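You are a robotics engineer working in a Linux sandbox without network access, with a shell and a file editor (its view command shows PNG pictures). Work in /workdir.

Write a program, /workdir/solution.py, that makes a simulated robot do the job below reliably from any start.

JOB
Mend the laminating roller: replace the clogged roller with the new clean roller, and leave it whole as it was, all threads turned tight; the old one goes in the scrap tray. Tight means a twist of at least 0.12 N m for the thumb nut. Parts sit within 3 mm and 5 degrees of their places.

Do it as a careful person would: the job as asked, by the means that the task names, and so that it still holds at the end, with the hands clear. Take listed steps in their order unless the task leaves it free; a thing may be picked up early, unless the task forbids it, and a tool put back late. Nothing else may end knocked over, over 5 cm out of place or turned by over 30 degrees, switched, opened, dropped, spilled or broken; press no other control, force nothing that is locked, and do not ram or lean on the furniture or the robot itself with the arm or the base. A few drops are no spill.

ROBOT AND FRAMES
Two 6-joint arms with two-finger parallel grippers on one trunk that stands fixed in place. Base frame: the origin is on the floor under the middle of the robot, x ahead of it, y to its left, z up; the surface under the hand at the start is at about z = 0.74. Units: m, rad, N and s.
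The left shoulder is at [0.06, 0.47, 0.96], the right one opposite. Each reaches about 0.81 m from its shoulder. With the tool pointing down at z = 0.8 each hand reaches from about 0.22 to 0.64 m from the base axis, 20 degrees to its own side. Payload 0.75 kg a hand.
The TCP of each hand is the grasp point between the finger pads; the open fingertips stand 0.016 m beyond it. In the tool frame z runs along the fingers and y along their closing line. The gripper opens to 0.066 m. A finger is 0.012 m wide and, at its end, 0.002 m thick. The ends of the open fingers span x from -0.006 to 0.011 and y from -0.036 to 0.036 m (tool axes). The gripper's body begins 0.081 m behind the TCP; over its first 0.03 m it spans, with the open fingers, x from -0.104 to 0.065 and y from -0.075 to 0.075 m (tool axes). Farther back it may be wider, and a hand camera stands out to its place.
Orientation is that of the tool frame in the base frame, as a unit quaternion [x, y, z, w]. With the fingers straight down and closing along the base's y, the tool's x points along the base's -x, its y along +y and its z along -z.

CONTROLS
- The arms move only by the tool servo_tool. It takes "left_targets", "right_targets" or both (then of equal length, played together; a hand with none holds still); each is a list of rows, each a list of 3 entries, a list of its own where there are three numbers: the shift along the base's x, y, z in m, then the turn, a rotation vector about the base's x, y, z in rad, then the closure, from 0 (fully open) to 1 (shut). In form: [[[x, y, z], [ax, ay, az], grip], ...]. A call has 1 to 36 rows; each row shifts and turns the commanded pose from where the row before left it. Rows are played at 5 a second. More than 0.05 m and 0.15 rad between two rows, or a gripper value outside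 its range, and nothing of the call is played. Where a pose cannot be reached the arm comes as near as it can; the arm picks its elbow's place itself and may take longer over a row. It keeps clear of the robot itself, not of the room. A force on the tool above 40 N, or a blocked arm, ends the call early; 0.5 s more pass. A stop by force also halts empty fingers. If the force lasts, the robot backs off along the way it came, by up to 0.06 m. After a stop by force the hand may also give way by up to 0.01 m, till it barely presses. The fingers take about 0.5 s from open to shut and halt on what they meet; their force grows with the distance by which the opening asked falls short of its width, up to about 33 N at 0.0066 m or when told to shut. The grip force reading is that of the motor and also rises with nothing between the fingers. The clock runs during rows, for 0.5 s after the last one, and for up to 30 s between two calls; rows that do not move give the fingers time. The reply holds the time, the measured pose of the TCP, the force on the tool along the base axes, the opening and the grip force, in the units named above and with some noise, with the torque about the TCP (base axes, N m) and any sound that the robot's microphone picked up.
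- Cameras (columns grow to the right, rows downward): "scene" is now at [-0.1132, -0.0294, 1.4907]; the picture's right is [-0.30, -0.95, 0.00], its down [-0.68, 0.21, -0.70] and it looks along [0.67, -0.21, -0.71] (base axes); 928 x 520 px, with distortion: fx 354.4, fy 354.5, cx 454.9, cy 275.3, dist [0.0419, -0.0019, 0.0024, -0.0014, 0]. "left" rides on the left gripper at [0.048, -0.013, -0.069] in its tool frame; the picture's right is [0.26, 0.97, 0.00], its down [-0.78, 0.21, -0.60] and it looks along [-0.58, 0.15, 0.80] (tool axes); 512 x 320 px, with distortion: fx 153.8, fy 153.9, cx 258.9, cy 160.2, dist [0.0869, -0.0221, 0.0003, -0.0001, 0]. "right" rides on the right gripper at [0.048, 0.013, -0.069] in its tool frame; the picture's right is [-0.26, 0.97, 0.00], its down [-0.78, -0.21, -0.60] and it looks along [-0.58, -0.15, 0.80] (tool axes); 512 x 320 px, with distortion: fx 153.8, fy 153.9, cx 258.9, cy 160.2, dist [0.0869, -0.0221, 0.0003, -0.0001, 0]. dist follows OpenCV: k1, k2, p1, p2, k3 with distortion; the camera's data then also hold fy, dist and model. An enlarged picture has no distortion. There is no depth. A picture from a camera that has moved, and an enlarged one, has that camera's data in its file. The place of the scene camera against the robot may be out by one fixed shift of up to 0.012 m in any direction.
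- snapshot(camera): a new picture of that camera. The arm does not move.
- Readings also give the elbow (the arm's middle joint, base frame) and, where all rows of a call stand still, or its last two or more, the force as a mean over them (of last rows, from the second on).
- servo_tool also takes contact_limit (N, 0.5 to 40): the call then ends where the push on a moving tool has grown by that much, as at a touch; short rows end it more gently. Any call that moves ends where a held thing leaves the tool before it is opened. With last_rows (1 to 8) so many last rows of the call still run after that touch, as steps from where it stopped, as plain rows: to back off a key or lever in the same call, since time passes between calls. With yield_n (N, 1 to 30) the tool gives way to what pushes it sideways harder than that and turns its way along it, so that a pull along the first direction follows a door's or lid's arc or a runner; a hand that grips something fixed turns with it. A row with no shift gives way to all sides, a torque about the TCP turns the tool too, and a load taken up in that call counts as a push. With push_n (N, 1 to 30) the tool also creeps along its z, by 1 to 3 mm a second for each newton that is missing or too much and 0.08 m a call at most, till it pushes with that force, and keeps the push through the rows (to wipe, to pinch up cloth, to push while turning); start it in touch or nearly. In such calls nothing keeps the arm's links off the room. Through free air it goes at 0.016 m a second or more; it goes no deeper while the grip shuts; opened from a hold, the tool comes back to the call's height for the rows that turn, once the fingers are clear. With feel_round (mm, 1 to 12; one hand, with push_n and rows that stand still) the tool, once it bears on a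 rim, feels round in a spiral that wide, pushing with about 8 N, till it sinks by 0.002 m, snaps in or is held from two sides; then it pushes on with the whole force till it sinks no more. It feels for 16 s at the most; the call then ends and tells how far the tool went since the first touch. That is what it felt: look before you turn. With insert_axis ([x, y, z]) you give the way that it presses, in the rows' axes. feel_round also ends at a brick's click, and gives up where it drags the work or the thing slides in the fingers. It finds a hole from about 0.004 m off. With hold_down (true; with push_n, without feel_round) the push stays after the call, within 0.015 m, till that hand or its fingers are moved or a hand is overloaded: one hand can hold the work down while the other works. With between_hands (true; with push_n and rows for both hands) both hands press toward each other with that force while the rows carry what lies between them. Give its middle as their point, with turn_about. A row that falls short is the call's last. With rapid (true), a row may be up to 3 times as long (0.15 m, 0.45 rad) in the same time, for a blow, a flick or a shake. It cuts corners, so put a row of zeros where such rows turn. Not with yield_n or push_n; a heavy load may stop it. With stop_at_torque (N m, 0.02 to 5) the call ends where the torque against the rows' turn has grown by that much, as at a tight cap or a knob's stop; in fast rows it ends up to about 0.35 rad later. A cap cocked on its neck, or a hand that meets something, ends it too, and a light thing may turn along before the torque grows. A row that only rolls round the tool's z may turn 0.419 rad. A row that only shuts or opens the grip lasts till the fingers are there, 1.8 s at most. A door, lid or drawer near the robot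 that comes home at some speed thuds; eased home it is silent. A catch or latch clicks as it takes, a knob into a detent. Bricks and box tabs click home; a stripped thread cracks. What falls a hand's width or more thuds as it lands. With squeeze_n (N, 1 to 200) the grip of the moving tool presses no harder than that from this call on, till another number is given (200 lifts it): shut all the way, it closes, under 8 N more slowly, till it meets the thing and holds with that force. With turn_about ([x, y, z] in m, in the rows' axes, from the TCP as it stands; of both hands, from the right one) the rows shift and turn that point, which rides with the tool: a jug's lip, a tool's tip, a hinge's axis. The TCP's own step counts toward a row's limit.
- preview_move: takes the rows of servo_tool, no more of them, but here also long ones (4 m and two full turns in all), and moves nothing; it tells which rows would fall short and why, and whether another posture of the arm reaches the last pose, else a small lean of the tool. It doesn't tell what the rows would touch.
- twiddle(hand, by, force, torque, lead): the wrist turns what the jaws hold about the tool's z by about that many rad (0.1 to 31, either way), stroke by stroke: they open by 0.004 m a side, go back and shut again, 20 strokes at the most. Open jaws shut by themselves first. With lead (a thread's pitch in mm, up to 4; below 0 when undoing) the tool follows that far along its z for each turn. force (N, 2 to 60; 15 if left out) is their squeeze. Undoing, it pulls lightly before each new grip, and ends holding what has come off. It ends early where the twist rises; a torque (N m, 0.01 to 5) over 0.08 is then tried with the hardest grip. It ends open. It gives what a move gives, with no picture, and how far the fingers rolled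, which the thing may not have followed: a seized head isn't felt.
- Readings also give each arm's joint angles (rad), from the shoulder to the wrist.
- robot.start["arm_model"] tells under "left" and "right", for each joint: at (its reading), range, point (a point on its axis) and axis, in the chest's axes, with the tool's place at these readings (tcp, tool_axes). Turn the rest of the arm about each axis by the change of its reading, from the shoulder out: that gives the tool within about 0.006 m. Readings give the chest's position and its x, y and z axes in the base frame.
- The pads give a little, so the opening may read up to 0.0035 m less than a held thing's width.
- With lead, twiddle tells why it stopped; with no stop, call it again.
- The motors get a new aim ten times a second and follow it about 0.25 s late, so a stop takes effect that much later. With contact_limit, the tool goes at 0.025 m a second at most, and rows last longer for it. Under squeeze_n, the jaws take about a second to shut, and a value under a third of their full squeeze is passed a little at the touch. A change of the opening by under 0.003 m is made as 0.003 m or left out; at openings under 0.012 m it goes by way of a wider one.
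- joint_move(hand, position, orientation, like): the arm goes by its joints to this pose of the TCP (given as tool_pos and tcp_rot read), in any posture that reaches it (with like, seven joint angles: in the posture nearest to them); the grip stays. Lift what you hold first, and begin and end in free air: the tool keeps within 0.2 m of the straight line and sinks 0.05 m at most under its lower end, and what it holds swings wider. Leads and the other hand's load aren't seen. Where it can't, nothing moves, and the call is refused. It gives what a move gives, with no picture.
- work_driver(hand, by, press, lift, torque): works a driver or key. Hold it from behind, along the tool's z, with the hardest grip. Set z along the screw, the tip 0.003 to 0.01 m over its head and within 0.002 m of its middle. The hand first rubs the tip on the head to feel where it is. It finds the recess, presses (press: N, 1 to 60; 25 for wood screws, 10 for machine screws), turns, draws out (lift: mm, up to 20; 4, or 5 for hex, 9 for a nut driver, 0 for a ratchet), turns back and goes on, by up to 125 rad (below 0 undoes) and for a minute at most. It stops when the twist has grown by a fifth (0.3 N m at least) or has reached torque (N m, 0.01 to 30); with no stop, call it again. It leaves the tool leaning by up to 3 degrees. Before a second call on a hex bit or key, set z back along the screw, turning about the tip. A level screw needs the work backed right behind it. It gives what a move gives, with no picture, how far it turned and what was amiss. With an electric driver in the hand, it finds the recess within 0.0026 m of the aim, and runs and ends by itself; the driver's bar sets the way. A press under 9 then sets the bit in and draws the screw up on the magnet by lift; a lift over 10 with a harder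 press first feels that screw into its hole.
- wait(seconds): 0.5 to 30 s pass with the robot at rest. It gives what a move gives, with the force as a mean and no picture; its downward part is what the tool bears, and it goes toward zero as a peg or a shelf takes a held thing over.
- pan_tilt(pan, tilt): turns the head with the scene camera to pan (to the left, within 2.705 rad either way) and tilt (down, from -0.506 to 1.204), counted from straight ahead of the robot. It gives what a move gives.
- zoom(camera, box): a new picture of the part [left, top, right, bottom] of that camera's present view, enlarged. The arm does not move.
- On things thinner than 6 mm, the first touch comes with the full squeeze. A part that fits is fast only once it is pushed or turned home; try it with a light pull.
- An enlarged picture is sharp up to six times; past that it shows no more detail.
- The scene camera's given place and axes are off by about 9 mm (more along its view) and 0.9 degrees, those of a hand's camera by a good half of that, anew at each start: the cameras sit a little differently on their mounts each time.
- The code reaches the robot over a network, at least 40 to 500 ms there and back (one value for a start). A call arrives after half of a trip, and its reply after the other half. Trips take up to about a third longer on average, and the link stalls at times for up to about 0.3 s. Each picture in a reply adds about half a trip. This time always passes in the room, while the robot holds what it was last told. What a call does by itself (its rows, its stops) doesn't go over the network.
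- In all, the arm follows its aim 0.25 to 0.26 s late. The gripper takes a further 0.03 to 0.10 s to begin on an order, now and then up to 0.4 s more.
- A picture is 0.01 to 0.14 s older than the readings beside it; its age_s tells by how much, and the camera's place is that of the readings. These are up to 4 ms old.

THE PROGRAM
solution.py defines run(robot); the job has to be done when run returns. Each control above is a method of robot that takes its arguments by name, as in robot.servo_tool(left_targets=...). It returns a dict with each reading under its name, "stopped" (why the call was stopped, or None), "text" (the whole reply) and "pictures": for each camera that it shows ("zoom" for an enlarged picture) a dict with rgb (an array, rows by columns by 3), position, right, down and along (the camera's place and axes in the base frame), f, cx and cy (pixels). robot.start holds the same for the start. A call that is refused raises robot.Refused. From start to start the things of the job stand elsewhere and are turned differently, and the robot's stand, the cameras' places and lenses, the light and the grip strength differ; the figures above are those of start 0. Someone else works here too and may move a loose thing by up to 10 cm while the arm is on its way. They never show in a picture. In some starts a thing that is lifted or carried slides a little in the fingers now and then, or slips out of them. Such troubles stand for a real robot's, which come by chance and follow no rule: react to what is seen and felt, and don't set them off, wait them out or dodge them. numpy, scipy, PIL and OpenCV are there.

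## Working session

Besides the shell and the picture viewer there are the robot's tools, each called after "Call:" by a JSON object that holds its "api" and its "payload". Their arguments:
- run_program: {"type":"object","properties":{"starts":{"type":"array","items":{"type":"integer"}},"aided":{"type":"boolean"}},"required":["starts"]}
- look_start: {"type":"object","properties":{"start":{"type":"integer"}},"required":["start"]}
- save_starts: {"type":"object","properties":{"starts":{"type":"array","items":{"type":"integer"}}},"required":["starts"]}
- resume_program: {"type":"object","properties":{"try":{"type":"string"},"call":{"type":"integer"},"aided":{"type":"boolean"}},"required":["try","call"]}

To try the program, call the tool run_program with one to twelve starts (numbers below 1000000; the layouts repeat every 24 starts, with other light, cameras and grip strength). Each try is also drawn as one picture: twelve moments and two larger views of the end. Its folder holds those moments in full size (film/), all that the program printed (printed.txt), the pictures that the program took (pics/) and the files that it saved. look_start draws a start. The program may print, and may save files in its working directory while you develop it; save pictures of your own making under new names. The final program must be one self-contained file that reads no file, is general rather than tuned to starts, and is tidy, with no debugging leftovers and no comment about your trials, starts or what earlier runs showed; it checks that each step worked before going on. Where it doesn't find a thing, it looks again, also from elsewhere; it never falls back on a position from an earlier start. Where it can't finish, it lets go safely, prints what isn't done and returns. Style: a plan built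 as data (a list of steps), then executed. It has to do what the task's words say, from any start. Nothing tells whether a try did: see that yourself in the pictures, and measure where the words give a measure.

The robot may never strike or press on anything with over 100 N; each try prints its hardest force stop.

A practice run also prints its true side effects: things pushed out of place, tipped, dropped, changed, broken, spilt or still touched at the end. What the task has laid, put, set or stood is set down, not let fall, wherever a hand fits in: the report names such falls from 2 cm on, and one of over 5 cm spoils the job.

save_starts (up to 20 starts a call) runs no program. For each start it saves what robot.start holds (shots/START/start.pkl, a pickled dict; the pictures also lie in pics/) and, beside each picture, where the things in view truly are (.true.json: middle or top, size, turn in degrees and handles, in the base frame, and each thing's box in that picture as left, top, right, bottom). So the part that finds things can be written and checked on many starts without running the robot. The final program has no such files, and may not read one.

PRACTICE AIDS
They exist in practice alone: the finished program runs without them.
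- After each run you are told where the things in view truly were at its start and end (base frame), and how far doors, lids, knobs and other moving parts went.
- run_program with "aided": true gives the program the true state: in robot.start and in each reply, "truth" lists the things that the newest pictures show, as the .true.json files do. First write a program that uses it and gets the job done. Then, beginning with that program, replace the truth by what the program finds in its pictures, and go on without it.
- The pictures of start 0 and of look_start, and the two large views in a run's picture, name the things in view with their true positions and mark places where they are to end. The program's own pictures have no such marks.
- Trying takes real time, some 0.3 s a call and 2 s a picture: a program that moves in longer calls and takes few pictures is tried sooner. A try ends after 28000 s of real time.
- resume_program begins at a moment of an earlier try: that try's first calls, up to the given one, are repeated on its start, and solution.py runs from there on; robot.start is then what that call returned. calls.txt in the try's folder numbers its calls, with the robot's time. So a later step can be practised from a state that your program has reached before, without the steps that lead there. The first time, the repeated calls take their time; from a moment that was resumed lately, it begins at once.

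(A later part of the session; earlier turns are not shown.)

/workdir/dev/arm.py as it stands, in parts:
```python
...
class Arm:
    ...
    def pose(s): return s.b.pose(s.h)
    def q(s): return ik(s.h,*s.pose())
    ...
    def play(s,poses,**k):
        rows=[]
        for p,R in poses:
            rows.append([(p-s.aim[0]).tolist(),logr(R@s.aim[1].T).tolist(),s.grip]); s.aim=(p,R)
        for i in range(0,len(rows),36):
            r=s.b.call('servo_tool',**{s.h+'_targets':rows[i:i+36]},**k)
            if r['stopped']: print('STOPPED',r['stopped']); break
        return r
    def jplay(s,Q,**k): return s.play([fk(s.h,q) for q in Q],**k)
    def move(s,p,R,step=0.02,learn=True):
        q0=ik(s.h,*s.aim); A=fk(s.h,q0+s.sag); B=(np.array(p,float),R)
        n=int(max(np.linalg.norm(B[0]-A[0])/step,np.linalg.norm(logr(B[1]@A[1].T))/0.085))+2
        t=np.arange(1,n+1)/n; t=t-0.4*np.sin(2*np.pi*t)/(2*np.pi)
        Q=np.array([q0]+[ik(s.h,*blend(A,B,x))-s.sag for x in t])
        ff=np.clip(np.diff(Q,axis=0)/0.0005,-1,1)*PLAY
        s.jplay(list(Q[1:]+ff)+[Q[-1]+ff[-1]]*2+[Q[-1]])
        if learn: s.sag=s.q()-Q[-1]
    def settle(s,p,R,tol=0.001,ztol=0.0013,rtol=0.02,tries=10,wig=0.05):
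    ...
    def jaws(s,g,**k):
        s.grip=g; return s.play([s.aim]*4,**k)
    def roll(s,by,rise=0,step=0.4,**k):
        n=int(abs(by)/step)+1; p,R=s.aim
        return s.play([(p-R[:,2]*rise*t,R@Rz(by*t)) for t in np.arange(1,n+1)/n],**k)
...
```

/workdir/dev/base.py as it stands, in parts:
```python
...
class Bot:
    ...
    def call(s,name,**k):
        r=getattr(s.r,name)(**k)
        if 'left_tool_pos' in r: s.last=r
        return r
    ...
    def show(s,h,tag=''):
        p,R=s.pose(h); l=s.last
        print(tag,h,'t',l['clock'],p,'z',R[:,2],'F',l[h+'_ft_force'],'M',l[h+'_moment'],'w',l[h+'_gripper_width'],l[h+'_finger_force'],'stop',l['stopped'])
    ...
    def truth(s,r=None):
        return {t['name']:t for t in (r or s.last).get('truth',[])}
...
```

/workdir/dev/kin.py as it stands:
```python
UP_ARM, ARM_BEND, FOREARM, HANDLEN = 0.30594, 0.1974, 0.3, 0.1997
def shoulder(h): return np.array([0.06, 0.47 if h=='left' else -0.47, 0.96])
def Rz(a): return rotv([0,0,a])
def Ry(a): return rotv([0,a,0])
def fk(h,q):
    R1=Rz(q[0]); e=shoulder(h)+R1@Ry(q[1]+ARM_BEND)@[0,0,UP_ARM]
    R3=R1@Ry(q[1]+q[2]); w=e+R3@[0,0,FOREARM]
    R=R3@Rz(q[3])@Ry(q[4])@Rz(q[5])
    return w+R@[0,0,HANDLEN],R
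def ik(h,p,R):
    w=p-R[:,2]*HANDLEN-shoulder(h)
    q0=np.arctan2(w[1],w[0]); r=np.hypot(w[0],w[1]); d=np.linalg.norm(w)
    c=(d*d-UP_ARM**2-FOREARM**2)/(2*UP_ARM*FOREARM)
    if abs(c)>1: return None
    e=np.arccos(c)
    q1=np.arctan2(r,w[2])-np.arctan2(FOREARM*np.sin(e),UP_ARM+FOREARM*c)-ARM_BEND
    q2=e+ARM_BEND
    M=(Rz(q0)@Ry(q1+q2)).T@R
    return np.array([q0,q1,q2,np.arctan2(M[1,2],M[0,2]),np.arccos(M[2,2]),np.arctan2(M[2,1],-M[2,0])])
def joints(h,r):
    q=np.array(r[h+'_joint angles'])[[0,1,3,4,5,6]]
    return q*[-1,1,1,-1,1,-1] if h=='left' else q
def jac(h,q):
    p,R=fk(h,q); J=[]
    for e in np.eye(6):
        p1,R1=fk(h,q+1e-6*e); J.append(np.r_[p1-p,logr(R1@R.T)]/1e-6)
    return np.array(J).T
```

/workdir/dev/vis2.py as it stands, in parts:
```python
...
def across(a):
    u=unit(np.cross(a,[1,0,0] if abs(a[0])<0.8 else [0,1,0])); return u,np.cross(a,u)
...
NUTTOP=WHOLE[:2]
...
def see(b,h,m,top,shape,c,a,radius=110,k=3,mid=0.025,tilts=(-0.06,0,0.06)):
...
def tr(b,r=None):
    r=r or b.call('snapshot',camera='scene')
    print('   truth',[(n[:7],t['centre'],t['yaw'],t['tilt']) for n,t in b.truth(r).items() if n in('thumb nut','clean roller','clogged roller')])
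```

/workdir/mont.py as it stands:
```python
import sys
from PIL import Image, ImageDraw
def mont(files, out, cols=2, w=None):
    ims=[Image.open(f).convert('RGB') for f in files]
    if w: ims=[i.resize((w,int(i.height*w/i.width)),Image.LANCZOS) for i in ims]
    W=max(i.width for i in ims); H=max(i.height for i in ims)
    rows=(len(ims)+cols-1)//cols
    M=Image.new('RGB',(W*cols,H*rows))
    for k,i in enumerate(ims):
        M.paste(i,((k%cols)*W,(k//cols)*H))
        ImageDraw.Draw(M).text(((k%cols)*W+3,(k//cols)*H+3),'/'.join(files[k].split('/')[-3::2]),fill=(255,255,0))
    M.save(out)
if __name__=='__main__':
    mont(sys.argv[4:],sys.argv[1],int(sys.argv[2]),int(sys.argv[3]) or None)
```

View /tmp/p.png

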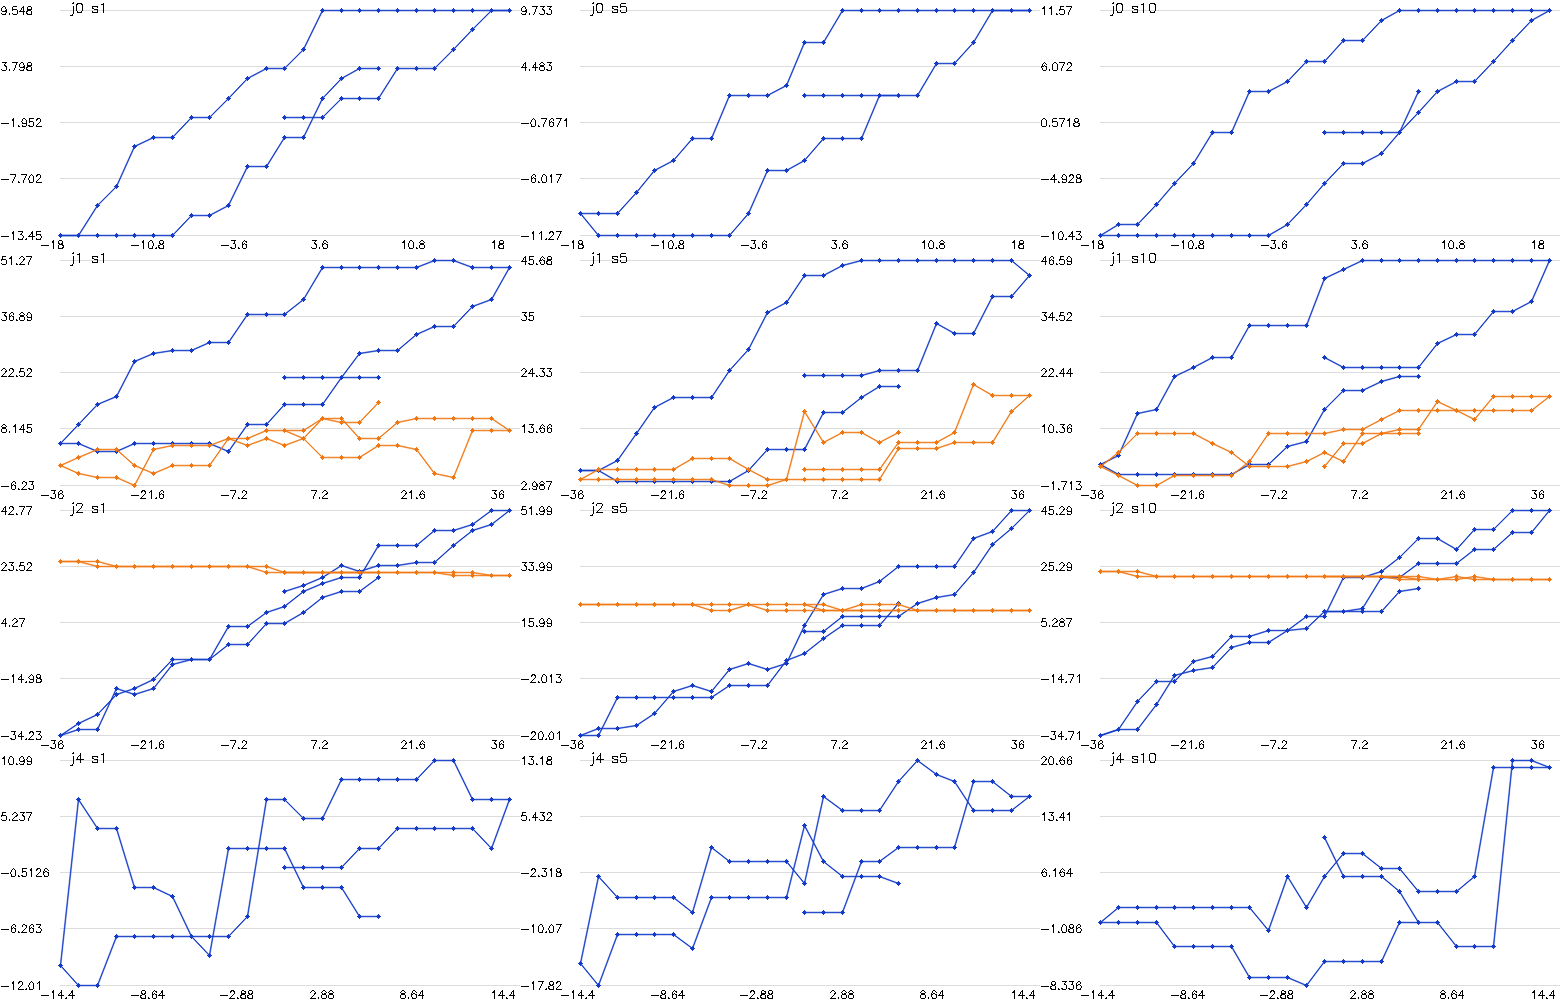

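```bash
cd /workdir
python3 mont.py /tmp/p.png 2 700 runs/016_start1/pics/117_zoom.png runs/016_start1/pics/118_zoom.png runs/016_start1/fit02.png runs/016_start1/fit07.png
```

```text
(no output)
```

View /tmp/p.png

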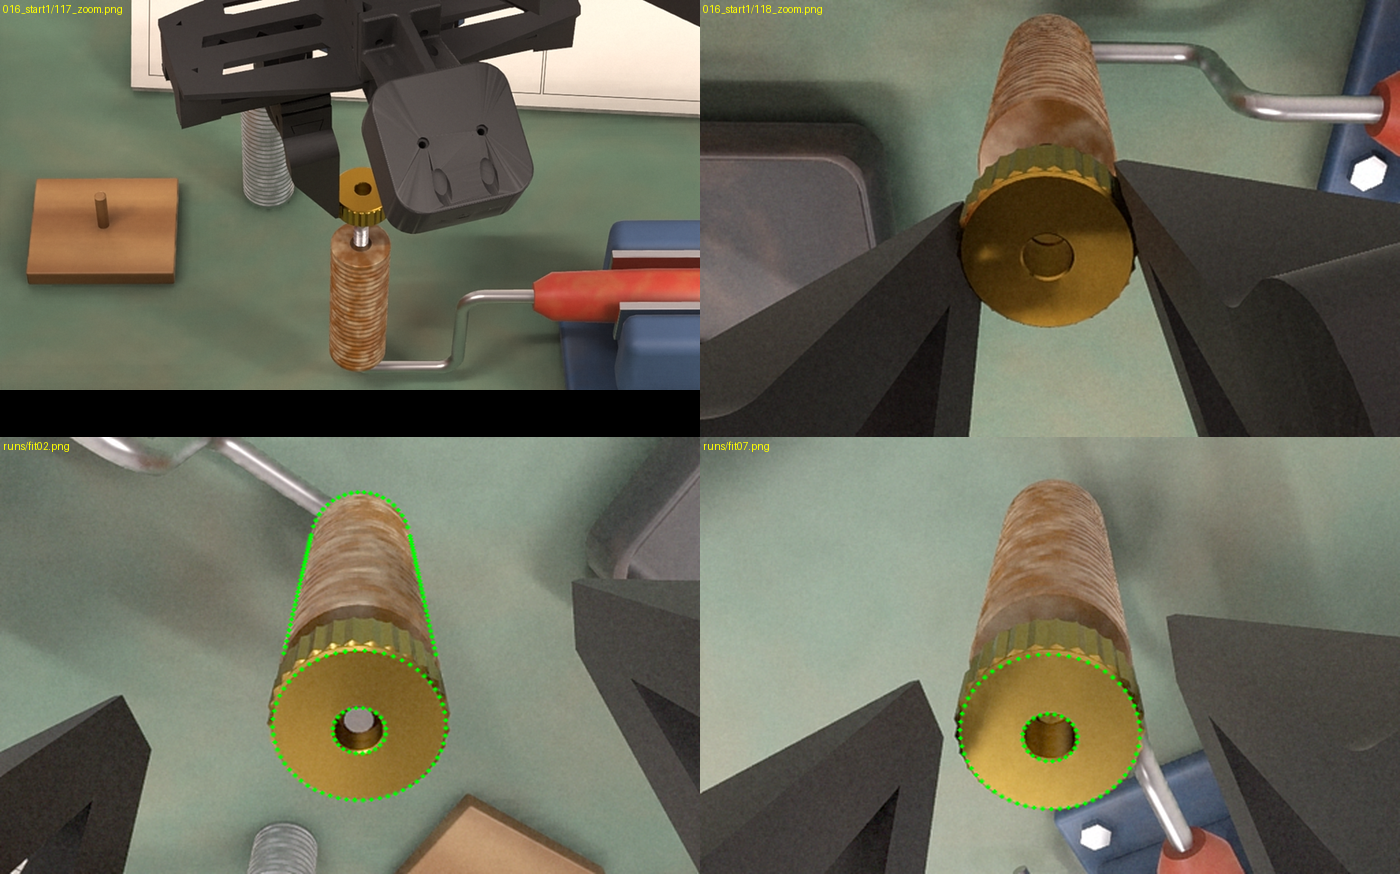

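```bash
cd /workdir; cat > dev/e10.py <<'E'
def run(robot):
    b=Bot(robot); np.set_printoptions(precision=2)
    h,m,N,a,R,aim,sag,N0,yaw=pickle.load(open('/workdir/runs/016_start1/state.pkl','rb'))
    A=Arm(b,h); A.aim=aim; A.sag=sag; A.grip=1.
    b.call('wait',seconds=0.5)
    P=np.array([0.427,-0.0346,0.8724]); R=A.pose()[1]; A.sag=A.q()-ik(h,*A.aim)
    for d in ((0,0),(0.0015,0),(0.003,0),(0.004,0),(0,0.002),(0,-0.003),(-0.003,0),(0,0.0045)):
        p=P+[d[0],d[1],0]
        A.move(p+a*0.009,R); A.settle(p+a*0.009,R,tol=0.0006); p0=A.pose()[0]
        A.move(p-a*0.004,R,step=0.002,learn=False)
        r=b.call('snapshot',camera='scene'); t=b.truth(r)['thumb nut']
        print(np.array(d)*1000,'from',(p0-P)*1000,'to',(A.pose()[0]-P)*1000,b.last[h+'_ft_force'],t['centre'],t['tilt'])
        A.move(p+a*0.012,R,step=0.004)
        print('   up',(A.pose()[0]-P)*1000,b.last[h+'_ft_force'])
E
cat dev/base.py dev/kin.py dev/vis.py dev/vis2.py dev/arm.py dev/e10.py > solution.py
```

```text
(no output)
```

Call:
{"api": "resume_program", "payload": {"try": "016_start1", "call": 98, "aided": true}}

```text
start 1: the program ran to its end; ended at 235 s after 58 calls; force stops 0; side effects: lr nut is still touched; picture: runs/017_start1/film.png
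truly, at the start (base frame, m): clean roller middle [0.544, 0.01, 0.777], turned 169.0 degrees; thumb nut middle [0.425, -0.03, 0.853], turned -90.0 degrees; clogged roller middle [0.425, -0.03, 0.807], turned -90.0 degrees; scrap top [0.35, 0.09, 0.744], turned -90.0 degrees; scrap tray middle [0.35, 0.09, 0.756], turned -90.0 degrees; roller stand middle [0.515, 0.09, 0.755], turned -90.0 degrees; roller leaflet middle [0.691, -0.135, 0.873], turned -94.0 degrees; silicone cup middle [0.305, -0.49, 0.77], turned -90.0 degrees; gasket middle [0.465, -0.455, 0.749], turned -90.0 degrees
truly, at the end (base frame, m): clean roller middle [0.544, 0.01, 0.777], turned 169.0 degrees; thumb nut middle [0.424, -0.026, 0.87], turned 148.0 degrees; clogged roller middle [0.425, -0.03, 0.807], turned -90.0 degrees; scrap top [0.35, 0.09, 0.744], turned -90.0 degrees; scrap tray middle [0.35, 0.09, 0.756], turned -90.0 degrees; roller stand middle [0.515, 0.09, 0.755], turned -90.0 degrees; roller leaflet middle [0.691, -0.135, 0.873], turned -94.0 degrees
[0 0] from [-0.1  0.3  7.9] to [2.4 1.4 4.6] [2.8, 4.8, 4.7] [0.428, -0.028, 0.864] 0
   up [ 1.3  0.2 12.4] [2.9, 3.3, 0.5]
[1.5 0. ] from [1.8 1.  7.7] to [ 0.  -0.1 -0.4] [1.9, 2.5, 5.3] [0.425, -0.03, 0.859] 0
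   up [-0.5 -1.1  5.3] [-1.1, -1.8, -2.6]
[3. 0.] from [2.7 0.6 9.1] to [3.3 0.9 4.7] [-0.1, -0.6, 3.2] [0.428, -0.029, 0.864] 1
   up [ 2.9  0.3 12.3] [5.3, 6.5, 1.1]
[4. 0.] from [4.1 0.5 8.2] to [5.1 0.7 4.6] [3.2, 3.4, 7.3] [0.43, -0.029, 0.864] 1
   up [ 3.9 -0.3 10.6] [-1.6, -2.5, -2.0]
[0. 2.] from [-0.1  2.6  9. ] to [0.9 2.7 4.8] [-5.1, -6.2, -1.2] [0.426, -0.027, 0.864] 1
   up [ 1.3  2.1 12.5] [3.2, 3.9, 0.5]
[ 0. -3.] from [ 0.  -2.4  8.2] to [-0.1 -0.4 -0.3] [4.5, 4.8, 4.5] [0.425, -0.03, 0.859] 0
   up [-0.3 -0.7  9.7] [5.6, 5.6, 0.3]
[-3.  0.] from [-2.8  0.   9.5] to [-1.6  1.4  4.8] [1.9, 3.4, 5.4] [0.423, -0.028, 0.864] 0
   up [-1.8  1.4 14.2] [3.0, 3.8, 0.6]
[0.  4.5] from [0.2 5.5 8.2] to [0.1 5.3 4.9] [-6.3, -6.5, 0.6] [0.425, -0.025, 0.864] 0
   up [-0.9  4.5 10.8] [1.1, 0.9, -1.6]
```

```bash
cd /workdir; cat >> dev/arm.py <<'E'
    def fine(s,d):
        J=jac(s.h,s.q()); W=np.r_[[1/0.0002]*3,[1/0.01]*3]; o=np.zeros(6)
        o[2:]=np.linalg.lstsq(J[:,2:]*W[:,None],np.r_[d,0,0,0]*W,rcond=None)[0]; return o
    def path(s,D,rolls=None,**k):
        q=ik(s.h,*s.aim); rolls=np.zeros(len(D)) if rolls is None else rolls
        return s.jplay([q+s.fine(d)+[0,0,0,0,0,r] for d,r in zip(D,rolls)],**k)
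E
cat > dev/e10.py <<'E'
def run(robot):
    b=Bot(robot); np.set_printoptions(precision=2)
    h,m,N,a,R,aim,sag,N0,yaw=pickle.load(open('/workdir/runs/016_start1/state.pkl','rb'))
    A=Arm(b,h); A.aim=aim; A.sag=sag; A.grip=1.
    b.call('wait',seconds=0.5)
    P=np.array([0.427,-0.0346,0.8724]); R=A.pose()[1]; A.sag=A.q()-ik(h,*A.aim)
    u,v=across(a)
    for d in ((0,0),(0.0015,0),(0.003,0),(0.004,0),(0,0.002),(0,-0.003),(-0.003,0),(0,0.0045),(0,0)):
        p=P+[d[0],d[1],0]
        A.move(p+a*0.008,R); A.settle(p+a*0.008,R,tol=0.0006); p0=A.pose()[0]
        A.path([-a*z for z in (0.002,0.004,0.006,0.008,0.010)],[0.05,-0.05,0.05,-0.05,0])
        print(np.array(d)*1000,'from',(p0-P)*1000,'to',(A.pose()[0]-P)*1000,b.last[h+'_ft_force'])
        for r in (0.002,0.0035,0.005):
            if A.pose()[0][2]<P[2]+0.002: break
            t=np.arange(1,13)*2*np.pi/10
            A.path([r*(np.cos(x)*u+np.sin(x)*v) for x in t]+[0*u],[0.06*(-1)**i for i in range(12)]+[0])
            print('   circle',r,(A.pose()[0]-P)*1000,b.last[h+'_ft_force'])
        if d==(0,0) and b.last['clock']>180: break
        A.move(p+a*0.014,R,step=0.004)
    R0=R
    A.roll(5.2,rise=-0.0008); b.show(h,'on'); tr(b)
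    for i in range(10):
        A.jaws(0.45); A.roll(-5.2)
        if i==0: A.path([a*0.003]*2)
        N,a2=see(b,h,m,NUTTOP,NUTTOP,N-a*0.0008,a,radius=40,tilts=(0,))
        A.settle(N+a*0.004-R[:,0]*0.001,R)
        A.jaws(1,squeeze_n=12); b.show(h,'shut')
        r=A.roll(5.2,rise=-0.0008,step=0.3,stop_at_torque=0.1); b.show(h,'on'); tr(b)
        if r['stopped']: print(r['text']); break
    pickle.dump((h,m,N,a,R,A.aim,A.sag,N0,yaw),open('state.pkl','wb'))
E
cat dev/base.py dev/kin.py dev/vis.py dev/vis2.py dev/arm.py dev/e10.py > solution.py
```

```text
(no output)
```

Call:
{"api": "resume_program", "payload": {"try": "016_start1", "call": 98, "aided": true}}

```text
start 1: the program ran to its end; ended at 401 s after 133 calls; force stops 0; side effects: lr nut is still touched; picture: runs/018_start1/film.png
truly, at the start (base frame, m): clean roller middle [0.544, 0.01, 0.777], turned 169.0 degrees; thumb nut middle [0.425, -0.03, 0.853], turned -90.0 degrees; clogged roller middle [0.425, -0.03, 0.807], turned -90.0 degrees; scrap top [0.35, 0.09, 0.744], turned -90.0 degrees; scrap tray middle [0.35, 0.09, 0.756], turned -90.0 degrees; roller stand middle [0.515, 0.09, 0.755], turned -90.0 degrees; roller leaflet middle [0.691, -0.135, 0.873], turned -94.0 degrees; silicone cup middle [0.305, -0.49, 0.77], turned -90.0 degrees; gasket middle [0.465, -0.455, 0.749], turned -90.0 degrees
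truly, at the end (base frame, m): clean roller middle [0.544, 0.01, 0.777], turned 169.0 degrees; thumb nut middle [0.425, -0.03, 0.853], turned 157.0 degrees; clogged roller middle [0.425, -0.03, 0.807], turned -90.0 degrees; scrap top [0.35, 0.09, 0.744], turned -90.0 degrees; scrap tray middle [0.35, 0.09, 0.756], turned -90.0 degrees; roller stand middle [0.515, 0.09, 0.755], turned -90.0 degrees; roller leaflet middle [0.691, -0.135, 0.873], turned -94.0 degrees; gasket middle [0.465, -0.455, 0.749], turned -90.0 degrees
 -3.6, 0.2] M [0.07, -0.05, 0.05] w 0.0229 11.4 stop None
on right t 376.3 [ 0.43 -0.04  0.87] z [-0.01 -0.05 -1.  ] F [5.5, 5.3, 3.7] M [0.01, -0.02, 0.04] w 0.0229 11.2 stop None
   truth [('clean r', [0.544, 0.01, 0.777], 169.0, 0), ('thumb n', [0.425, -0.03, 0.854], 153.0, 0), ('clogged', [0.425, -0.03, 0.807], -90.0, 0)]
see tool [ 1.97 -0.2   4.27] [ -0.62  -0.15 -57.3 ] 0.81 0.79 world [427.26 -34.93 861.17] [ 0.03  3.07 57.22]
shut right t 383.9 [ 0.43 -0.04  0.87] z [-0.01 -0.06 -1.  ] F [-1.1, -2.1, 0.1] M [0.0, -0.06, 0.06] w 0.0229 12.1 stop None
on right t 388.3 [ 0.43 -0.04  0.87] z [-0.01 -0.05 -1.  ] F [2.3, 2.5, -0.7] M [0.05, -0.1, 0.1] w 0.0229 12.3 stop None
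   truth [('clean r', [0.544, 0.01, 0.777], 169.0, 0), ('thumb n', [0.425, -0.03, 0.853], -147.0, 0), ('clogged', [0.425, -0.03, 0.807], -90.0, 0)]
see tool [1.23 0.39 6.55] [ -0.61  -0.32 -57.3 ] 0.83 0.83 world [427.32 -34.73 860.55] [-0.11  3.11 57.22]
shut right t 398.3 [ 0.43 -0.04  0.86] z [-0.01 -0.05 -1.  ] F [3.2, 3.5, -0.5] M [-0.01, -0.01, 0.04] w 0.0229 11.1 stop None
STOPPED stopped in row 6 (right hand): the torque grew by the amount asked; the commanded pose is now the measured one
on right t 400.5 [ 0.43 -0.03  0.87] z [ 0.01 -0.04 -1.  ] F [1.4, 2.4, 1.5] M [-0.07, 0.04, -0.09] w 0.0229 12.6 stop stopped in row 6 (right hand): the torque grew by the amount asked; the commanded pose is now the measured one
   truth [('clean r', [0.544, 0.01, 0.777], 169.0, 0), ('thumb n', [0.425, -0.03, 0.853], 157.0, 0), ('clogged', [0.425, -0.03, 0.807], -90.0, 0)]
clock: 400.5
left_tool_pos: [0.2793, 0.28, 1.1031]
left_tcp_rot: [0.002, 1.0, 0.008, -0.007]
left_ft_force: [0.3, -0.5, -0.3]
left_moment: [0.03, 0.02, 0.03]
left_gripper_width: 0.066
left_finger_force: 0.0
left_joint angles: [0.716, -0.208, 0.0, 1.655, -0.002, 1.716, 0.71]
left_elbow: [0.0569, 0.472, 1.266]
right_tool_pos: [0.4278, -0.0318, 0.8654]
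right_tcp_rot: [0.817, -0.576, 0.015, 0.016]
right_ft_force: [1.4, 2.4, 1.5]
right_moment: [-0.07, 0.04, -0.09]
right_gripper_width: 0.0229
right_finger_force: 12.6
right_joint angles: [0.883, 0.949, 0.0, 0.691, -0.031, 1.531, -1.028]
right_elbow: [0.2369, -0.255, 1.086]
right joints allow a turn about the tool's z of: [4.014, -1.92]
chest position: [-0.0001, 0.0002, 0.9601]
chest axes: [[1.0, 0.0, 0.0], [0.0, 1.0, 0.0], [0.0, 0.0, 1.0]]
head pan, tilt: [0.0, 0.852]
stopped in row 6 (right hand): the torque grew by the amount asked; the commanded pose is now the measured one
```

```bash
cd /workdir; cut -c1-220 runs/018_start1/printed.txt | sed "s/('clean r.*'thumb n',//; s/, ('clogged.*//; s/ stop None//; s/right //" | head -64; cut -c1-200 runs/018_start1/calls.txt | tail -4
```

```text
[0 0] from [ 0.1 -0.1  7.4] to [1.4 1.5 5.8] [1.9, 2.3, 0.8]
   circle 0.002 [0.4 0.4 3.8] [0.9, 0.6, 1.8]
   circle 0.0035 [ 0.4 -0.9  3. ] [-4.2, -3.3, -0.9]
   circle 0.005 [ 1.1 -0.5  2.2] [0.0, 0.4, -0.9]
[1.5 0. ] from [1.5 0.  8.6] to [2.9 1.6 4.4] [4.3, 4.7, 5.9]
   circle 0.002 [2.  0.2 4.1] [-4.1, -5.8, 0.4]
   circle 0.0035 [ 0.7 -0.3  0.6] [-1.2, -2.2, -0.3]
[3. 0.] from [3.2 0.5 6.9] to [3.9 1.  4.2] [3.9, 3.0, 3.8]
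   circle 0.002 [4.4 1.  4.2] [2.5, 3.6, 4.0]
   circle 0.0035 [3.3 0.5 5.4] [-6.1, -5.9, -1.5]
   circle 0.005 [ 6.2 -0.1  4.3] [0.5, -0.7, 1.2]
[4. 0.] from [3.7 0.6 8.5] to [4.9 1.2 4. ] [3.6, 2.9, 2.9]
   circle 0.002 [4.4 0.8 4. ] [3.1, 2.7, 2.4]
   circle 0.0035 [2.5 0.6 3.6] [-2.7, -2.6, 0.8]
   circle 0.005 [4.  0.6 4.3] [-3.6, -4.3, 1.0]
[0. 2.] from [0.1 2.7 7.4] to [0.6 3.3 4.4] [3.5, 4.6, 7.7]
   circle 0.002 [1.1 0.7 2.6] [-0.3, 0.7, 4.3]
   circle 0.0035 [ 0.8  0.1 -0.4] [-3.4, -3.6, 0.5]
[ 0. -3.] from [-0.5 -3.   8.7] to [ 0.8 -1.3  2.9] [3.9, 4.9, 0.7]
   circle 0.002 [ 0.5 -1.   2.6] [2.8, 2.0, -0.9]
   circle 0.0035 [ 0.9 -1.6  3.2] [3.1, 3.4, 0.3]
   circle 0.005 [-2.3  0.1  4.5] [4.3, 5.2, 3.9]
[-3.  0.] from [-2.6  0.8  7. ] to [-1.6  1.8  4.5] [2.3, 2.9, 5.2]
   circle 0.002 [-1.1  2.1  4.5] [1.3, 1.0, 2.4]
   circle 0.0035 [ 0.3 -0.5  3. ] [-1.1, -0.6, -1.4]
   circle 0.005 [ 0.6 -0.6 -0.2] [0.7, -0.3, -1.8]
[0.  4.5] from [0.2 4.7 7.5] to [0.3 5.1 4.7] [4.2, 5.2, 7.4]
   circle 0.002 [1.1 4.9 4.6] [0.8, 0.3, 2.5]
   circle 0.0035 [1.9 1.3 2.8] [0.5, 0.0, 4.1]
   circle 0.005 [ 2.3  0.7 -0.1] [-3.8, -4.5, -0.5]
[0 0] from [-0.1  0.4  8. ] to [ 1.9 -0.1  0.9] [-0.2, -1.0, 0.2]
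on t 309.9 [ 0.43 -0.03  0.87] z [ 0.   -0.05 -1.  ] F [4.8, 4.5, 3.7] M [-0.16, 0.13, 0.04] w 0.0223 31.2
   truth [ [0.425, -0.03, 0.858], -148.0, 0)
see tool [ 0.41 -1.38  7.22] [ -0.54   0.29 -57.3 ] 0.85 0.85 world [427.56 -34.81 865.61] [-0.4   3.05 57.22]
shut t 320.8 [ 0.43 -0.04  0.87] z [-0.   -0.06 -1.  ] F [0.8, -0.7, 1.1] M [0.01, -0.03, 0.02] w 0.0229 11.7
on t 325.0 [ 0.43 -0.04  0.87] z [-0.01 -0.06 -1.  ] F [2.6, 1.2, 2.5] M [0.09, -0.03, 0.08] w 0.0229 12.2
   truth [ [0.425, -0.03, 0.857], -86.0, 0)
see tool [0.5  0.77 4.05] [ -0.28   0.1  -57.3 ] 0.82 0.82 world [427.19 -34.98 864.58] [ 0.11  2.78 57.23]
shut t 332.6 [ 0.43 -0.04  0.87] z [-0.01 -0.06 -1.  ] F [-4.2, -6.2, 1.3] M [0.04, -0.06, 0.04] w 0.0229 12.2
on t 337.0 [ 0.43 -0.04  0.87] z [-0.01 -0.06 -1.  ] F [2.5, 2.1, 1.1] M [-0.02, -0.05, 0.05] w 0.0229 11.7
   truth [ [0.425, -0.03, 0.857], -26.0, 0)
see tool [ 0.35 -1.23  6.29] [ -0.58   0.16 -57.3 ] 0.85 0.86 world [427.32 -34.79 863.55] [-0.21  2.97 57.22]
shut t 348.3 [ 0.43 -0.04  0.87] z [-0.01 -0.06 -1.  ] F [-4.2, -5.9, -0.4] M [0.05, -0.06, 0.03] w 0.0229 11.5
on t 352.6 [ 0.43 -0.04  0.87] z [-0.01 -0.05 -1.  ] F [1.5, -0.3, -0.6] M [-0.01, -0.14, 0.09] w 0.0229 11.4
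   truth [ [0.425, -0.03, 0.856], 33.0, 0)
see tool [0.32 0.23 4.86] [ -0.24  -0.16 -57.3 ] 0.89 0.88 world [427.25 -35.08 863.16] [ 0.04  3.14 57.21]
shut t 360.3 [ 0.43 -0.04  0.87] z [-0.01 -0.05 -1.  ] F [5.8, 6.4, 2.8] M [-0.12, 0.0, 0.07] w 0.0229 11.8
on t 364.5 [ 0.43 -0.04  0.87] z [-0.01 -0.05 -1.  ] F [5.4, 5.0, 1.0] M [0.0, -0.15, 0.06] w 0.0229 11.4
   truth [ [0.425, -0.03, 0.855], 94.0, 0)
see tool [ 1.42 -0.38  4.19] [ -0.61   0.23 -57.3 ] 0.87 0.82 world [427.08 -34.83 861.86] [ 0.15  2.71 57.24]
shut t 372.1 [ 0.43 -0.04  0.87] z [-0.01 -0.05 -1.  ] F [-0.5, -3.6, 0.2] M [0.07, -0.05, 0.05] w 0.0229 11.4
on t 376.3 [ 0.43 -0.04  0.87] z [-0.01 -0.05 -1.  ] F [5.5, 5.3, 3.7] M [0.01, -0.02, 0.04] w 0.0229 11.2
   truth [ [0.425, -0.03, 0.854], 153.0, 0)
see tool [ 1.97 -0.2   4.27] [ -0.62  -0.15 -57.3 ] 0.81 0.79 world [427.26 -34.93 861.17] [ 0.03  3.07 57.22]
shut t 383.9 [ 0.43 -0.04  0.87] z [-0.01 -0.06 -1.  ] F [-1.1, -2.1, 0.1] M [0.0, -0.06, 0.06] w 0.0229 12.1
on t 388.3 [ 0.43 -0.04  0.87] z [-0.01 -0.05 -1.  ] F [2.3, 2.5, -0.7] M [0.05, -0.1, 0.1] w 0.0229 12.3
   truth [ [0.425, -0.03, 0.853], -147.0, 0)
see tool [1.23 0.39 6.55] [ -0.61  -0.32 -57.3 ] 0.83 0.83 world [427.32 -34.73 860.55] [-0.11  3.11 57.22]
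shut t 398.3 [ 0.43 -0.04  0.86] z [-0.01 -0.05 -1.  ] F [3.2, 3.5, -0.5] M [-0.01, -0.01, 0.04] w 0.0229 11.1
STOPPED stopped in row 6 (hand): the torque grew by the amount asked; the commanded pose is now the measured one
on t 400.5 [ 0.43 -0.03  0.87] z [ 0.01 -0.04 -1.  ] F [1.4, 2.4, 1.5] M [-0.07, 0.04, -0.09] w 0.0229 12.6 stop stopped in row 6 (right hand): the torque grew by the amount asked; the commanded pose is now the mea
   truth [ [0.425, -0.03, 0.853], 157.0, 0)
clock: 400.5
left_tool_pos: [0.2793, 0.28, 1.1031]
228 396.1 s servo_tool
229 398.3 s servo_tool
230 400.5 s servo_tool
231 400.6 s snapshot
```

```bash
cd /workdir; cat > dev/e11.py <<'E'
def run(robot):
    b=Bot(robot); np.set_printoptions(precision=3)
    h,m,N,a,R,aim,sag,N0,yaw=pickle.load(open('/workdir/runs/018_start1/state.pkl','rb'))
    A=Arm(b,h); A.sag=sag; A.grip=1.
    b.call('wait',seconds=0.5); A.aim=fk(h,A.q()-sag); q0=A.q()[5]
    A.jaws(1,squeeze_n=200)
    for i in range(40):
        r=A.roll(0.06); 
        y=b.truth(b.call('snapshot',camera='scene'))['thumb nut'] if i%4==3 else None
        print(i,'%.3f'%(A.q()[5]-q0),r[h+'_moment'],r[h+'_gripper_width'],y and (y['yaw'],y['centre']),[l for l in r['text'].split('\n') if 'sound' in l or 'heard' in l or 'crack' in l])
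        if r['stopped']: break
    print(r.keys())
E
cat dev/base.py dev/kin.py dev/vis.py dev/vis2.py dev/arm.py dev/e11.py > solution.py
```

```text
(no output)
```

Call:
{"api": "resume_program", "payload": {"try": "018_start1", "call": 229, "aided": true}}

```text
start 1: the program ran to its end; ended at 436 s after 52 calls; force stops 0; side effects: lr nut is still touched; picture: runs/019_start1/film.png
truly, at the start (base frame, m): clean roller middle [0.544, 0.01, 0.777], turned 169.0 degrees; thumb nut middle [0.425, -0.03, 0.853], turned -90.0 degrees; clogged roller middle [0.425, -0.03, 0.807], turned -90.0 degrees; scrap top [0.35, 0.09, 0.744], turned -90.0 degrees; scrap tray middle [0.35, 0.09, 0.756], turned -90.0 degrees; roller stand middle [0.515, 0.09, 0.755], turned -90.0 degrees; roller leaflet middle [0.691, -0.135, 0.873], turned -94.0 degrees; silicone cup middle [0.305, -0.49, 0.77], turned -90.0 degrees; gasket middle [0.465, -0.455, 0.749], turned -90.0 degrees
truly, at the end (base frame, m): clean roller middle [0.544, 0.01, 0.777], turned 169.0 degrees; thumb nut middle [0.425, -0.03, 0.853], turned 143.0 degrees; clogged roller middle [0.425, -0.03, 0.807], turned -90.0 degrees; scrap top [0.35, 0.09, 0.744], turned -90.0 degrees; scrap tray middle [0.35, 0.09, 0.756], turned -90.0 degrees; roller stand middle [0.515, 0.09, 0.755], turned -90.0 degrees; roller leaflet middle [0.691, -0.135, 0.873], turned -94.0 degrees; gasket middle [0.465, -0.455, 0.749], turned -90.0 degrees
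0 0.057 [-0.04, -0.01, 0.08] 0.0223 None []
1 0.113 [-0.04, -0.02, 0.09] 0.0223 None []
2 0.178 [0.2, -0.09, 0.07] 0.0223 None []
3 0.238 [0.16, -0.03, 0.08] 0.0223 (-161.0, [0.425, -0.03, 0.853]) []
4 0.298 [-0.03, -0.06, 0.08] 0.0223 None []
5 0.354 [0.21, -0.13, 0.11] 0.0223 None []
6 0.419 [0.11, -0.09, 0.08] 0.0223 None []
7 0.475 [0.08, -0.01, 0.1] 0.0223 (-174.0, [0.425, -0.03, 0.853]) []
8 0.537 [0.05, 0.0, 0.1] 0.0223 None []
9 0.596 [0.05, 0.0, 0.1] 0.0223 None []
10 0.657 [-0.07, 0.11, 0.07] 0.0223 None []
11 0.720 [-0.17, 0.17, 0.09] 0.0223 (172.0, [0.425, -0.03, 0.853]) []
12 0.776 [-0.09, 0.12, 0.13] 0.0223 None []
13 0.838 [-0.12, 0.14, 0.12] 0.0223 None []
14 0.894 [-0.02, 0.14, 0.19] 0.0223 None []
15 0.952 [-0.11, 0.2, 0.18] 0.0223 (158.0, [0.425, -0.03, 0.853]) []
16 1.010 [-0.09, 0.18, 0.23] 0.0223 None []
17 1.066 [-0.1, 0.21, 0.24] 0.0223 None []
18 1.129 [-0.01, 0.07, 0.29] 0.0223 None []
19 1.190 [0.23, -0.13, 0.29] 0.0223 (145.0, [0.425, -0.03, 0.853]) []
20 1.247 [0.01, 0.08, 0.38] 0.0226 None []
21 1.311 [0.0, 0.04, 0.38] 0.0226 None []
22 1.365 [-0.07, -0.05, 0.36] 0.0229 None []
23 1.432 [0.07, -0.12, 0.33] 0.0229 (143.0, [0.425, -0.03, 0.853]) []
24 1.492 [0.09, -0.17, 0.24] 0.0229 None []
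25 1.555 [0.09, -0.21, 0.2] 0.0226 None []
26 1.615 [0.12, -0.12, 0.1] 0.0226 None []
27 1.674 [0.14, -0.19, 0.13] 0.0223 (143.0, [0.425, -0.03, 0.853]) []
28 1.732 [0.05, -0.01, 0.32] 0.0223 None []
29 1.784 [0.1, -0.15, 0.34] 0.0223 None []
30 1.849 [-0.02, 0.07, 0.39] 0.0226 None []
31 1.910 [0.08, 0.02, 0.34] 0.0226 (143.0, [0.425, -0.03, 0.853]) []
32 1.977 [0.03, -0.07, 0.1] 0.0223 None []
33 2.040 [0.05, -0.09, 0.11] 0.022 None []
34 2.091 [-0.02, -0.1, 0.22] 0.022 None []
35 2.152 [0.08, -0.02, 0.29] 0.022 (143.0, [0.425, -0.03, 0.853]) []
36 2.220 [0.01, -0.08, 0.06] 0.0214 None []
37 2.271 [-0.01, -0.03, 0.22] 0.0214 None []
38 2.330 [0.07, 0.02, 0.17] 0.0208 None []
39 2.400 [0.05, 0.1, 0.09] 0.0201 (143.0, [0.425, -0.03, 0.853]) []
dict_keys(['stopped', 'text', 'clock', 'left_tool_pos', 'left_tcp_rot', 'left_ft_force', 'left_moment', 'left_gripper_width', 'left_finger_force', 'left_joint angles', 'left_elbow', 'right_tool_pos', 'right_tcp_rot', 'right_ft_force', 'right_moment', 'right_gripper_width', 'right_finger_force', 'right_joint angles', 'right_elbow', "right joints allow a turn about the tool's z of", 'chest position', 'chest axes', 'head pan, tilt', 'truth', 'pictures'])
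```

```bash
cd /workdir; cat runs/019_start1/printed.txt | cut -c1-200
```

```text
0 0.057 [-0.04, -0.01, 0.08] 0.0223 None []
1 0.113 [-0.04, -0.02, 0.09] 0.0223 None []
2 0.178 [0.2, -0.09, 0.07] 0.0223 None []
3 0.238 [0.16, -0.03, 0.08] 0.0223 (-161.0, [0.425, -0.03, 0.853]) []
4 0.298 [-0.03, -0.06, 0.08] 0.0223 None []
5 0.354 [0.21, -0.13, 0.11] 0.0223 None []
6 0.419 [0.11, -0.09, 0.08] 0.0223 None []
7 0.475 [0.08, -0.01, 0.1] 0.0223 (-174.0, [0.425, -0.03, 0.853]) []
8 0.537 [0.05, 0.0, 0.1] 0.0223 None []
9 0.596 [0.05, 0.0, 0.1] 0.0223 None []
10 0.657 [-0.07, 0.11, 0.07] 0.0223 None []
11 0.720 [-0.17, 0.17, 0.09] 0.0223 (172.0, [0.425, -0.03, 0.853]) []
12 0.776 [-0.09, 0.12, 0.13] 0.0223 None []
13 0.838 [-0.12, 0.14, 0.12] 0.0223 None []
14 0.894 [-0.02, 0.14, 0.19] 0.0223 None []
15 0.952 [-0.11, 0.2, 0.18] 0.0223 (158.0, [0.425, -0.03, 0.853]) []
16 1.010 [-0.09, 0.18, 0.23] 0.0223 None []
17 1.066 [-0.1, 0.21, 0.24] 0.0223 None []
18 1.129 [-0.01, 0.07, 0.29] 0.0223 None []
19 1.190 [0.23, -0.13, 0.29] 0.0223 (145.0, [0.425, -0.03, 0.853]) []
20 1.247 [0.01, 0.08, 0.38] 0.0226 None []
21 1.311 [0.0, 0.04, 0.38] 0.0226 None []
22 1.365 [-0.07, -0.05, 0.36] 0.0229 None []
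23 1.432 [0.07, -0.12, 0.33] 0.0229 (143.0, [0.425, -0.03, 0.853]) []
24 1.492 [0.09, -0.17, 0.24] 0.0229 None []
25 1.555 [0.09, -0.21, 0.2] 0.0226 None []
26 1.615 [0.12, -0.12, 0.1] 0.0226 None []
27 1.674 [0.14, -0.19, 0.13] 0.0223 (143.0, [0.425, -0.03, 0.853]) []
28 1.732 [0.05, -0.01, 0.32] 0.0223 None []
29 1.784 [0.1, -0.15, 0.34] 0.0223 None []
30 1.849 [-0.02, 0.07, 0.39] 0.0226 None []
31 1.910 [0.08, 0.02, 0.34] 0.0226 (143.0, [0.425, -0.03, 0.853]) []
32 1.977 [0.03, -0.07, 0.1] 0.0223 None []
33 2.040 [0.05, -0.09, 0.11] 0.022 None []
34 2.091 [-0.02, -0.1, 0.22] 0.022 None []
35 2.152 [0.08, -0.02, 0.29] 0.022 (143.0, [0.425, -0.03, 0.853]) []
36 2.220 [0.01, -0.08, 0.06] 0.0214 None []
37 2.271 [-0.01, -0.03, 0.22] 0.0214 None []
38 2.330 [0.07, 0.02, 0.17] 0.0208 None []
39 2.400 [0.05, 0.1, 0.09] 0.0201 (143.0, [0.425, -0.03, 0.853]) []
dict_keys(['stopped', 'text', 'clock', 'left_tool_pos', 'left_tcp_rot', 'left_ft_force', 'left_moment', 'left_gripper_width', 'left_finger_force', 'left_joint angles', 'left_elbow', 'right_tool_pos', 
```

```bash
cd /workdir
cat > dev/e10.py <<'E'
def run(robot):
    b=Bot(robot); np.set_printoptions(precision=1)
    h,m,N,a,R,aim,sag,N0,yaw=pickle.load(open('/workdir/runs/016_start1/state.pkl','rb'))
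    A=Arm(b,h); A.aim=aim; A.sag=sag; A.grip=1.
    b.call('wait',seconds=0.5)
    P=np.array([0.427,-0.0346,0.8724]); R=A.pose()[1]; A.sag=A.q()-ik(h,*A.aim)
    u,v=across(a)
    for d in ((0,0),(0.0015,0),(0.003,0),(0.004,0),(0,0.002),(0,-0.003),(-0.003,0),(0,0.0045),(-0.002,-0.002)):
        p=P+[d[0],d[1],0]
        A.move(p+a*0.008,R); A.settle(p+a*0.008,R,tol=0.0008); p0=A.pose()[0]; t0=b.last['clock']
        r=A.play([A.aim]*3,push_n=5,feel_round=5)
        print(np.array(d)*1000,'from',(p0-P)*1000,'to',(A.pose()[0]-P)*1000,b.last[h+'_ft_force'],'%.1f'%(r['clock']-t0),r['text'].split('\n')[21:])
        r=A.play([A.aim]*3); print('   after',(A.pose()[0]-P)*1000,b.last[h+'_ft_force'],b.truth(b.call('snapshot',camera='scene'))['thumb nut']['tilt'])
        A.aim=fk(h,A.q()-A.sag)
        A.move(p+a*0.016,R,step=0.004); print('   sag',A.sag*1000)
E
cat dev/base.py dev/kin.py dev/vis.py dev/vis2.py dev/arm.py dev/e10.py > solution.py
```

```text
(no output)
```

Call:
{"api": "resume_program", "payload": {"try": "016_start1", "call": 98, "aided": true}}

```text
start 1: the program ran to its end; ended at 357 s after 86 calls; force stops 0; side effects: lr nut is still touched; picture: runs/020_start1/film.png
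truly, at the start (base frame, m): clean roller middle [0.544, 0.01, 0.777], turned 169.0 degrees; thumb nut middle [0.425, -0.03, 0.853], turned -90.0 degrees; clogged roller middle [0.425, -0.03, 0.807], turned -90.0 degrees; scrap top [0.35, 0.09, 0.744], turned -90.0 degrees; scrap tray middle [0.35, 0.09, 0.756], turned -90.0 degrees; roller stand middle [0.515, 0.09, 0.755], turned -90.0 degrees; roller leaflet middle [0.691, -0.135, 0.873], turned -94.0 degrees; silicone cup middle [0.305, -0.49, 0.77], turned -90.0 degrees; gasket middle [0.465, -0.455, 0.749], turned -90.0 degrees
truly, at the end (base frame, m): clean roller middle [0.544, 0.01, 0.777], turned 169.0 degrees; thumb nut middle [0.423, -0.031, 0.861], turned 150.0 degrees; clogged roller middle [0.425, -0.03, 0.807], turned -90.0 degrees; scrap top [0.35, 0.09, 0.744], turned -90.0 degrees; scrap tray middle [0.35, 0.09, 0.756], turned -90.0 degrees; roller stand middle [0.515, 0.09, 0.755], turned -90.0 degrees; roller leaflet middle [0.691, -0.135, 0.873], turned -94.0 degrees; gasket middle [0.465, -0.455, 0.749], turned -90.0 degrees
ed pose is now the measured one']
   after [12.5 10.5 -8.2] [3.8, 4.2, 2.5] 5
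   sag [ -1.6  40.5   9.7  -6.    3.3 -13.8]
STOPPED stopped in row 3 (right hand): it sank and bears again, or is held from two sides; the commanded pose is now the measured one
[0. 2.] from [-0.6  2.9  7.1] to [-0.3 -0.5 -1.3] [1.4, 2.4, 3.1] 6.4 ['chest position: [-0.0002, 0.0002, 0.9601]', 'chest axes: [[1.0, 0.0, 0.0001], [0.0, 1.0, 0.0001], [-0.0001, -0.0001, 1.0]]', 'head pan, tilt: [0.0, 0.852]', 'stopped in row 3 (right hand): it sank and bears again, or is held from two sides; the commanded pose is now the measured one']
   after [-0.3 -0.5 -1.3] [2.1, 2.7, 3.0] 0
   sag [ -0.1  24.6  52.4  -4.  -18.2 -28.7]
[ 0. -3.] from [-0.2 -1.9  7.7] to [-0.3 -0.5 -1.7] [-9.7, -14.3, 9.1] 18.0 ['chest position: [-0.0004, 0.0, 0.9601]', 'chest axes: [[1.0, 0.0, 0.0003], [0.0, 1.0, 0.0002], [-0.0003, -0.0002, 1.0]]', 'head pan, tilt: [0.0, 0.852]']
   after [-0.3 -0.5 -1.7] [-9.0, -16.2, 10.0] 0
   sag [  6.5  45.3  67.5  -8.4 -54.8 -20.8]
STOPPED stopped in row 3 (right hand): it sank and bears again, or is held from two sides; the commanded pose is now the measured one
[-3.  0.] from [-3.5  0.7  7. ] to [-0.1 -0.6 -1.9] [4.6, 6.2, 4.4] 11.6 ['chest position: [-0.0002, 0.0002, 0.9601]', 'chest axes: [[1.0, 0.0, 0.0001], [0.0, 1.0, 0.0], [-0.0001, 0.0, 1.0]]', 'head pan, tilt: [0.0, 0.852]', 'stopped in row 3 (right hand): it sank and bears again, or is held from two sides; the commanded pose is now the measured one']
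   after [-0.1 -0.6 -1.9] [4.6, 5.2, 4.3] 0
   sag [ 25.3  47.   78.1  -1.3 -54.5 -30.8]
STOPPED stopped in row 3 (right hand): it sank and bears again, or is held from two sides; the commanded pose is now the measured one
[0.  4.5] from [0.3 5.3 8.4] to [ 4.8 17.4 -8.6] [4.8, 7.4, 4.4] 19.0 ['chest position: [-0.0002, 0.0002, 0.9601]', 'chest axes: [[1.0, 0.0, 0.0001], [0.0, 1.0, 0.0], [-0.0001, 0.0, 1.0]]', 'head pan, tilt: [0.0, 0.852]', 'stopped in row 3 (right hand): it sank and bears again, or is held from two sides; the commanded pose is now the measured one']
   after [ 4.8 17.4 -8.6] [4.6, 5.4, 3.2] 1
   sag [ 19.2  26.  113.5  -2.2 -83.2 -45.7]
[-2. -2.] from [-1.9 -1.2  9.2] to [-0.5 -1.3 -3.2] [3.0, 3.9, 7.0] 18.2 ['chest position: [-0.0001, 0.0003, 0.9601]', 'chest axes: [[1.0, 0.0, 0.0], [0.0, 1.0, -0.0001], [0.0, 0.0001, 1.0]]', 'head pan, tilt: [0.0, 0.852]']
   after [-0.4 -1.3 -3.2] [4.1, 4.2, 7.7] 0
   sag [  19.5   41.7  134.3   -2.9 -105.4  -38. ]
```

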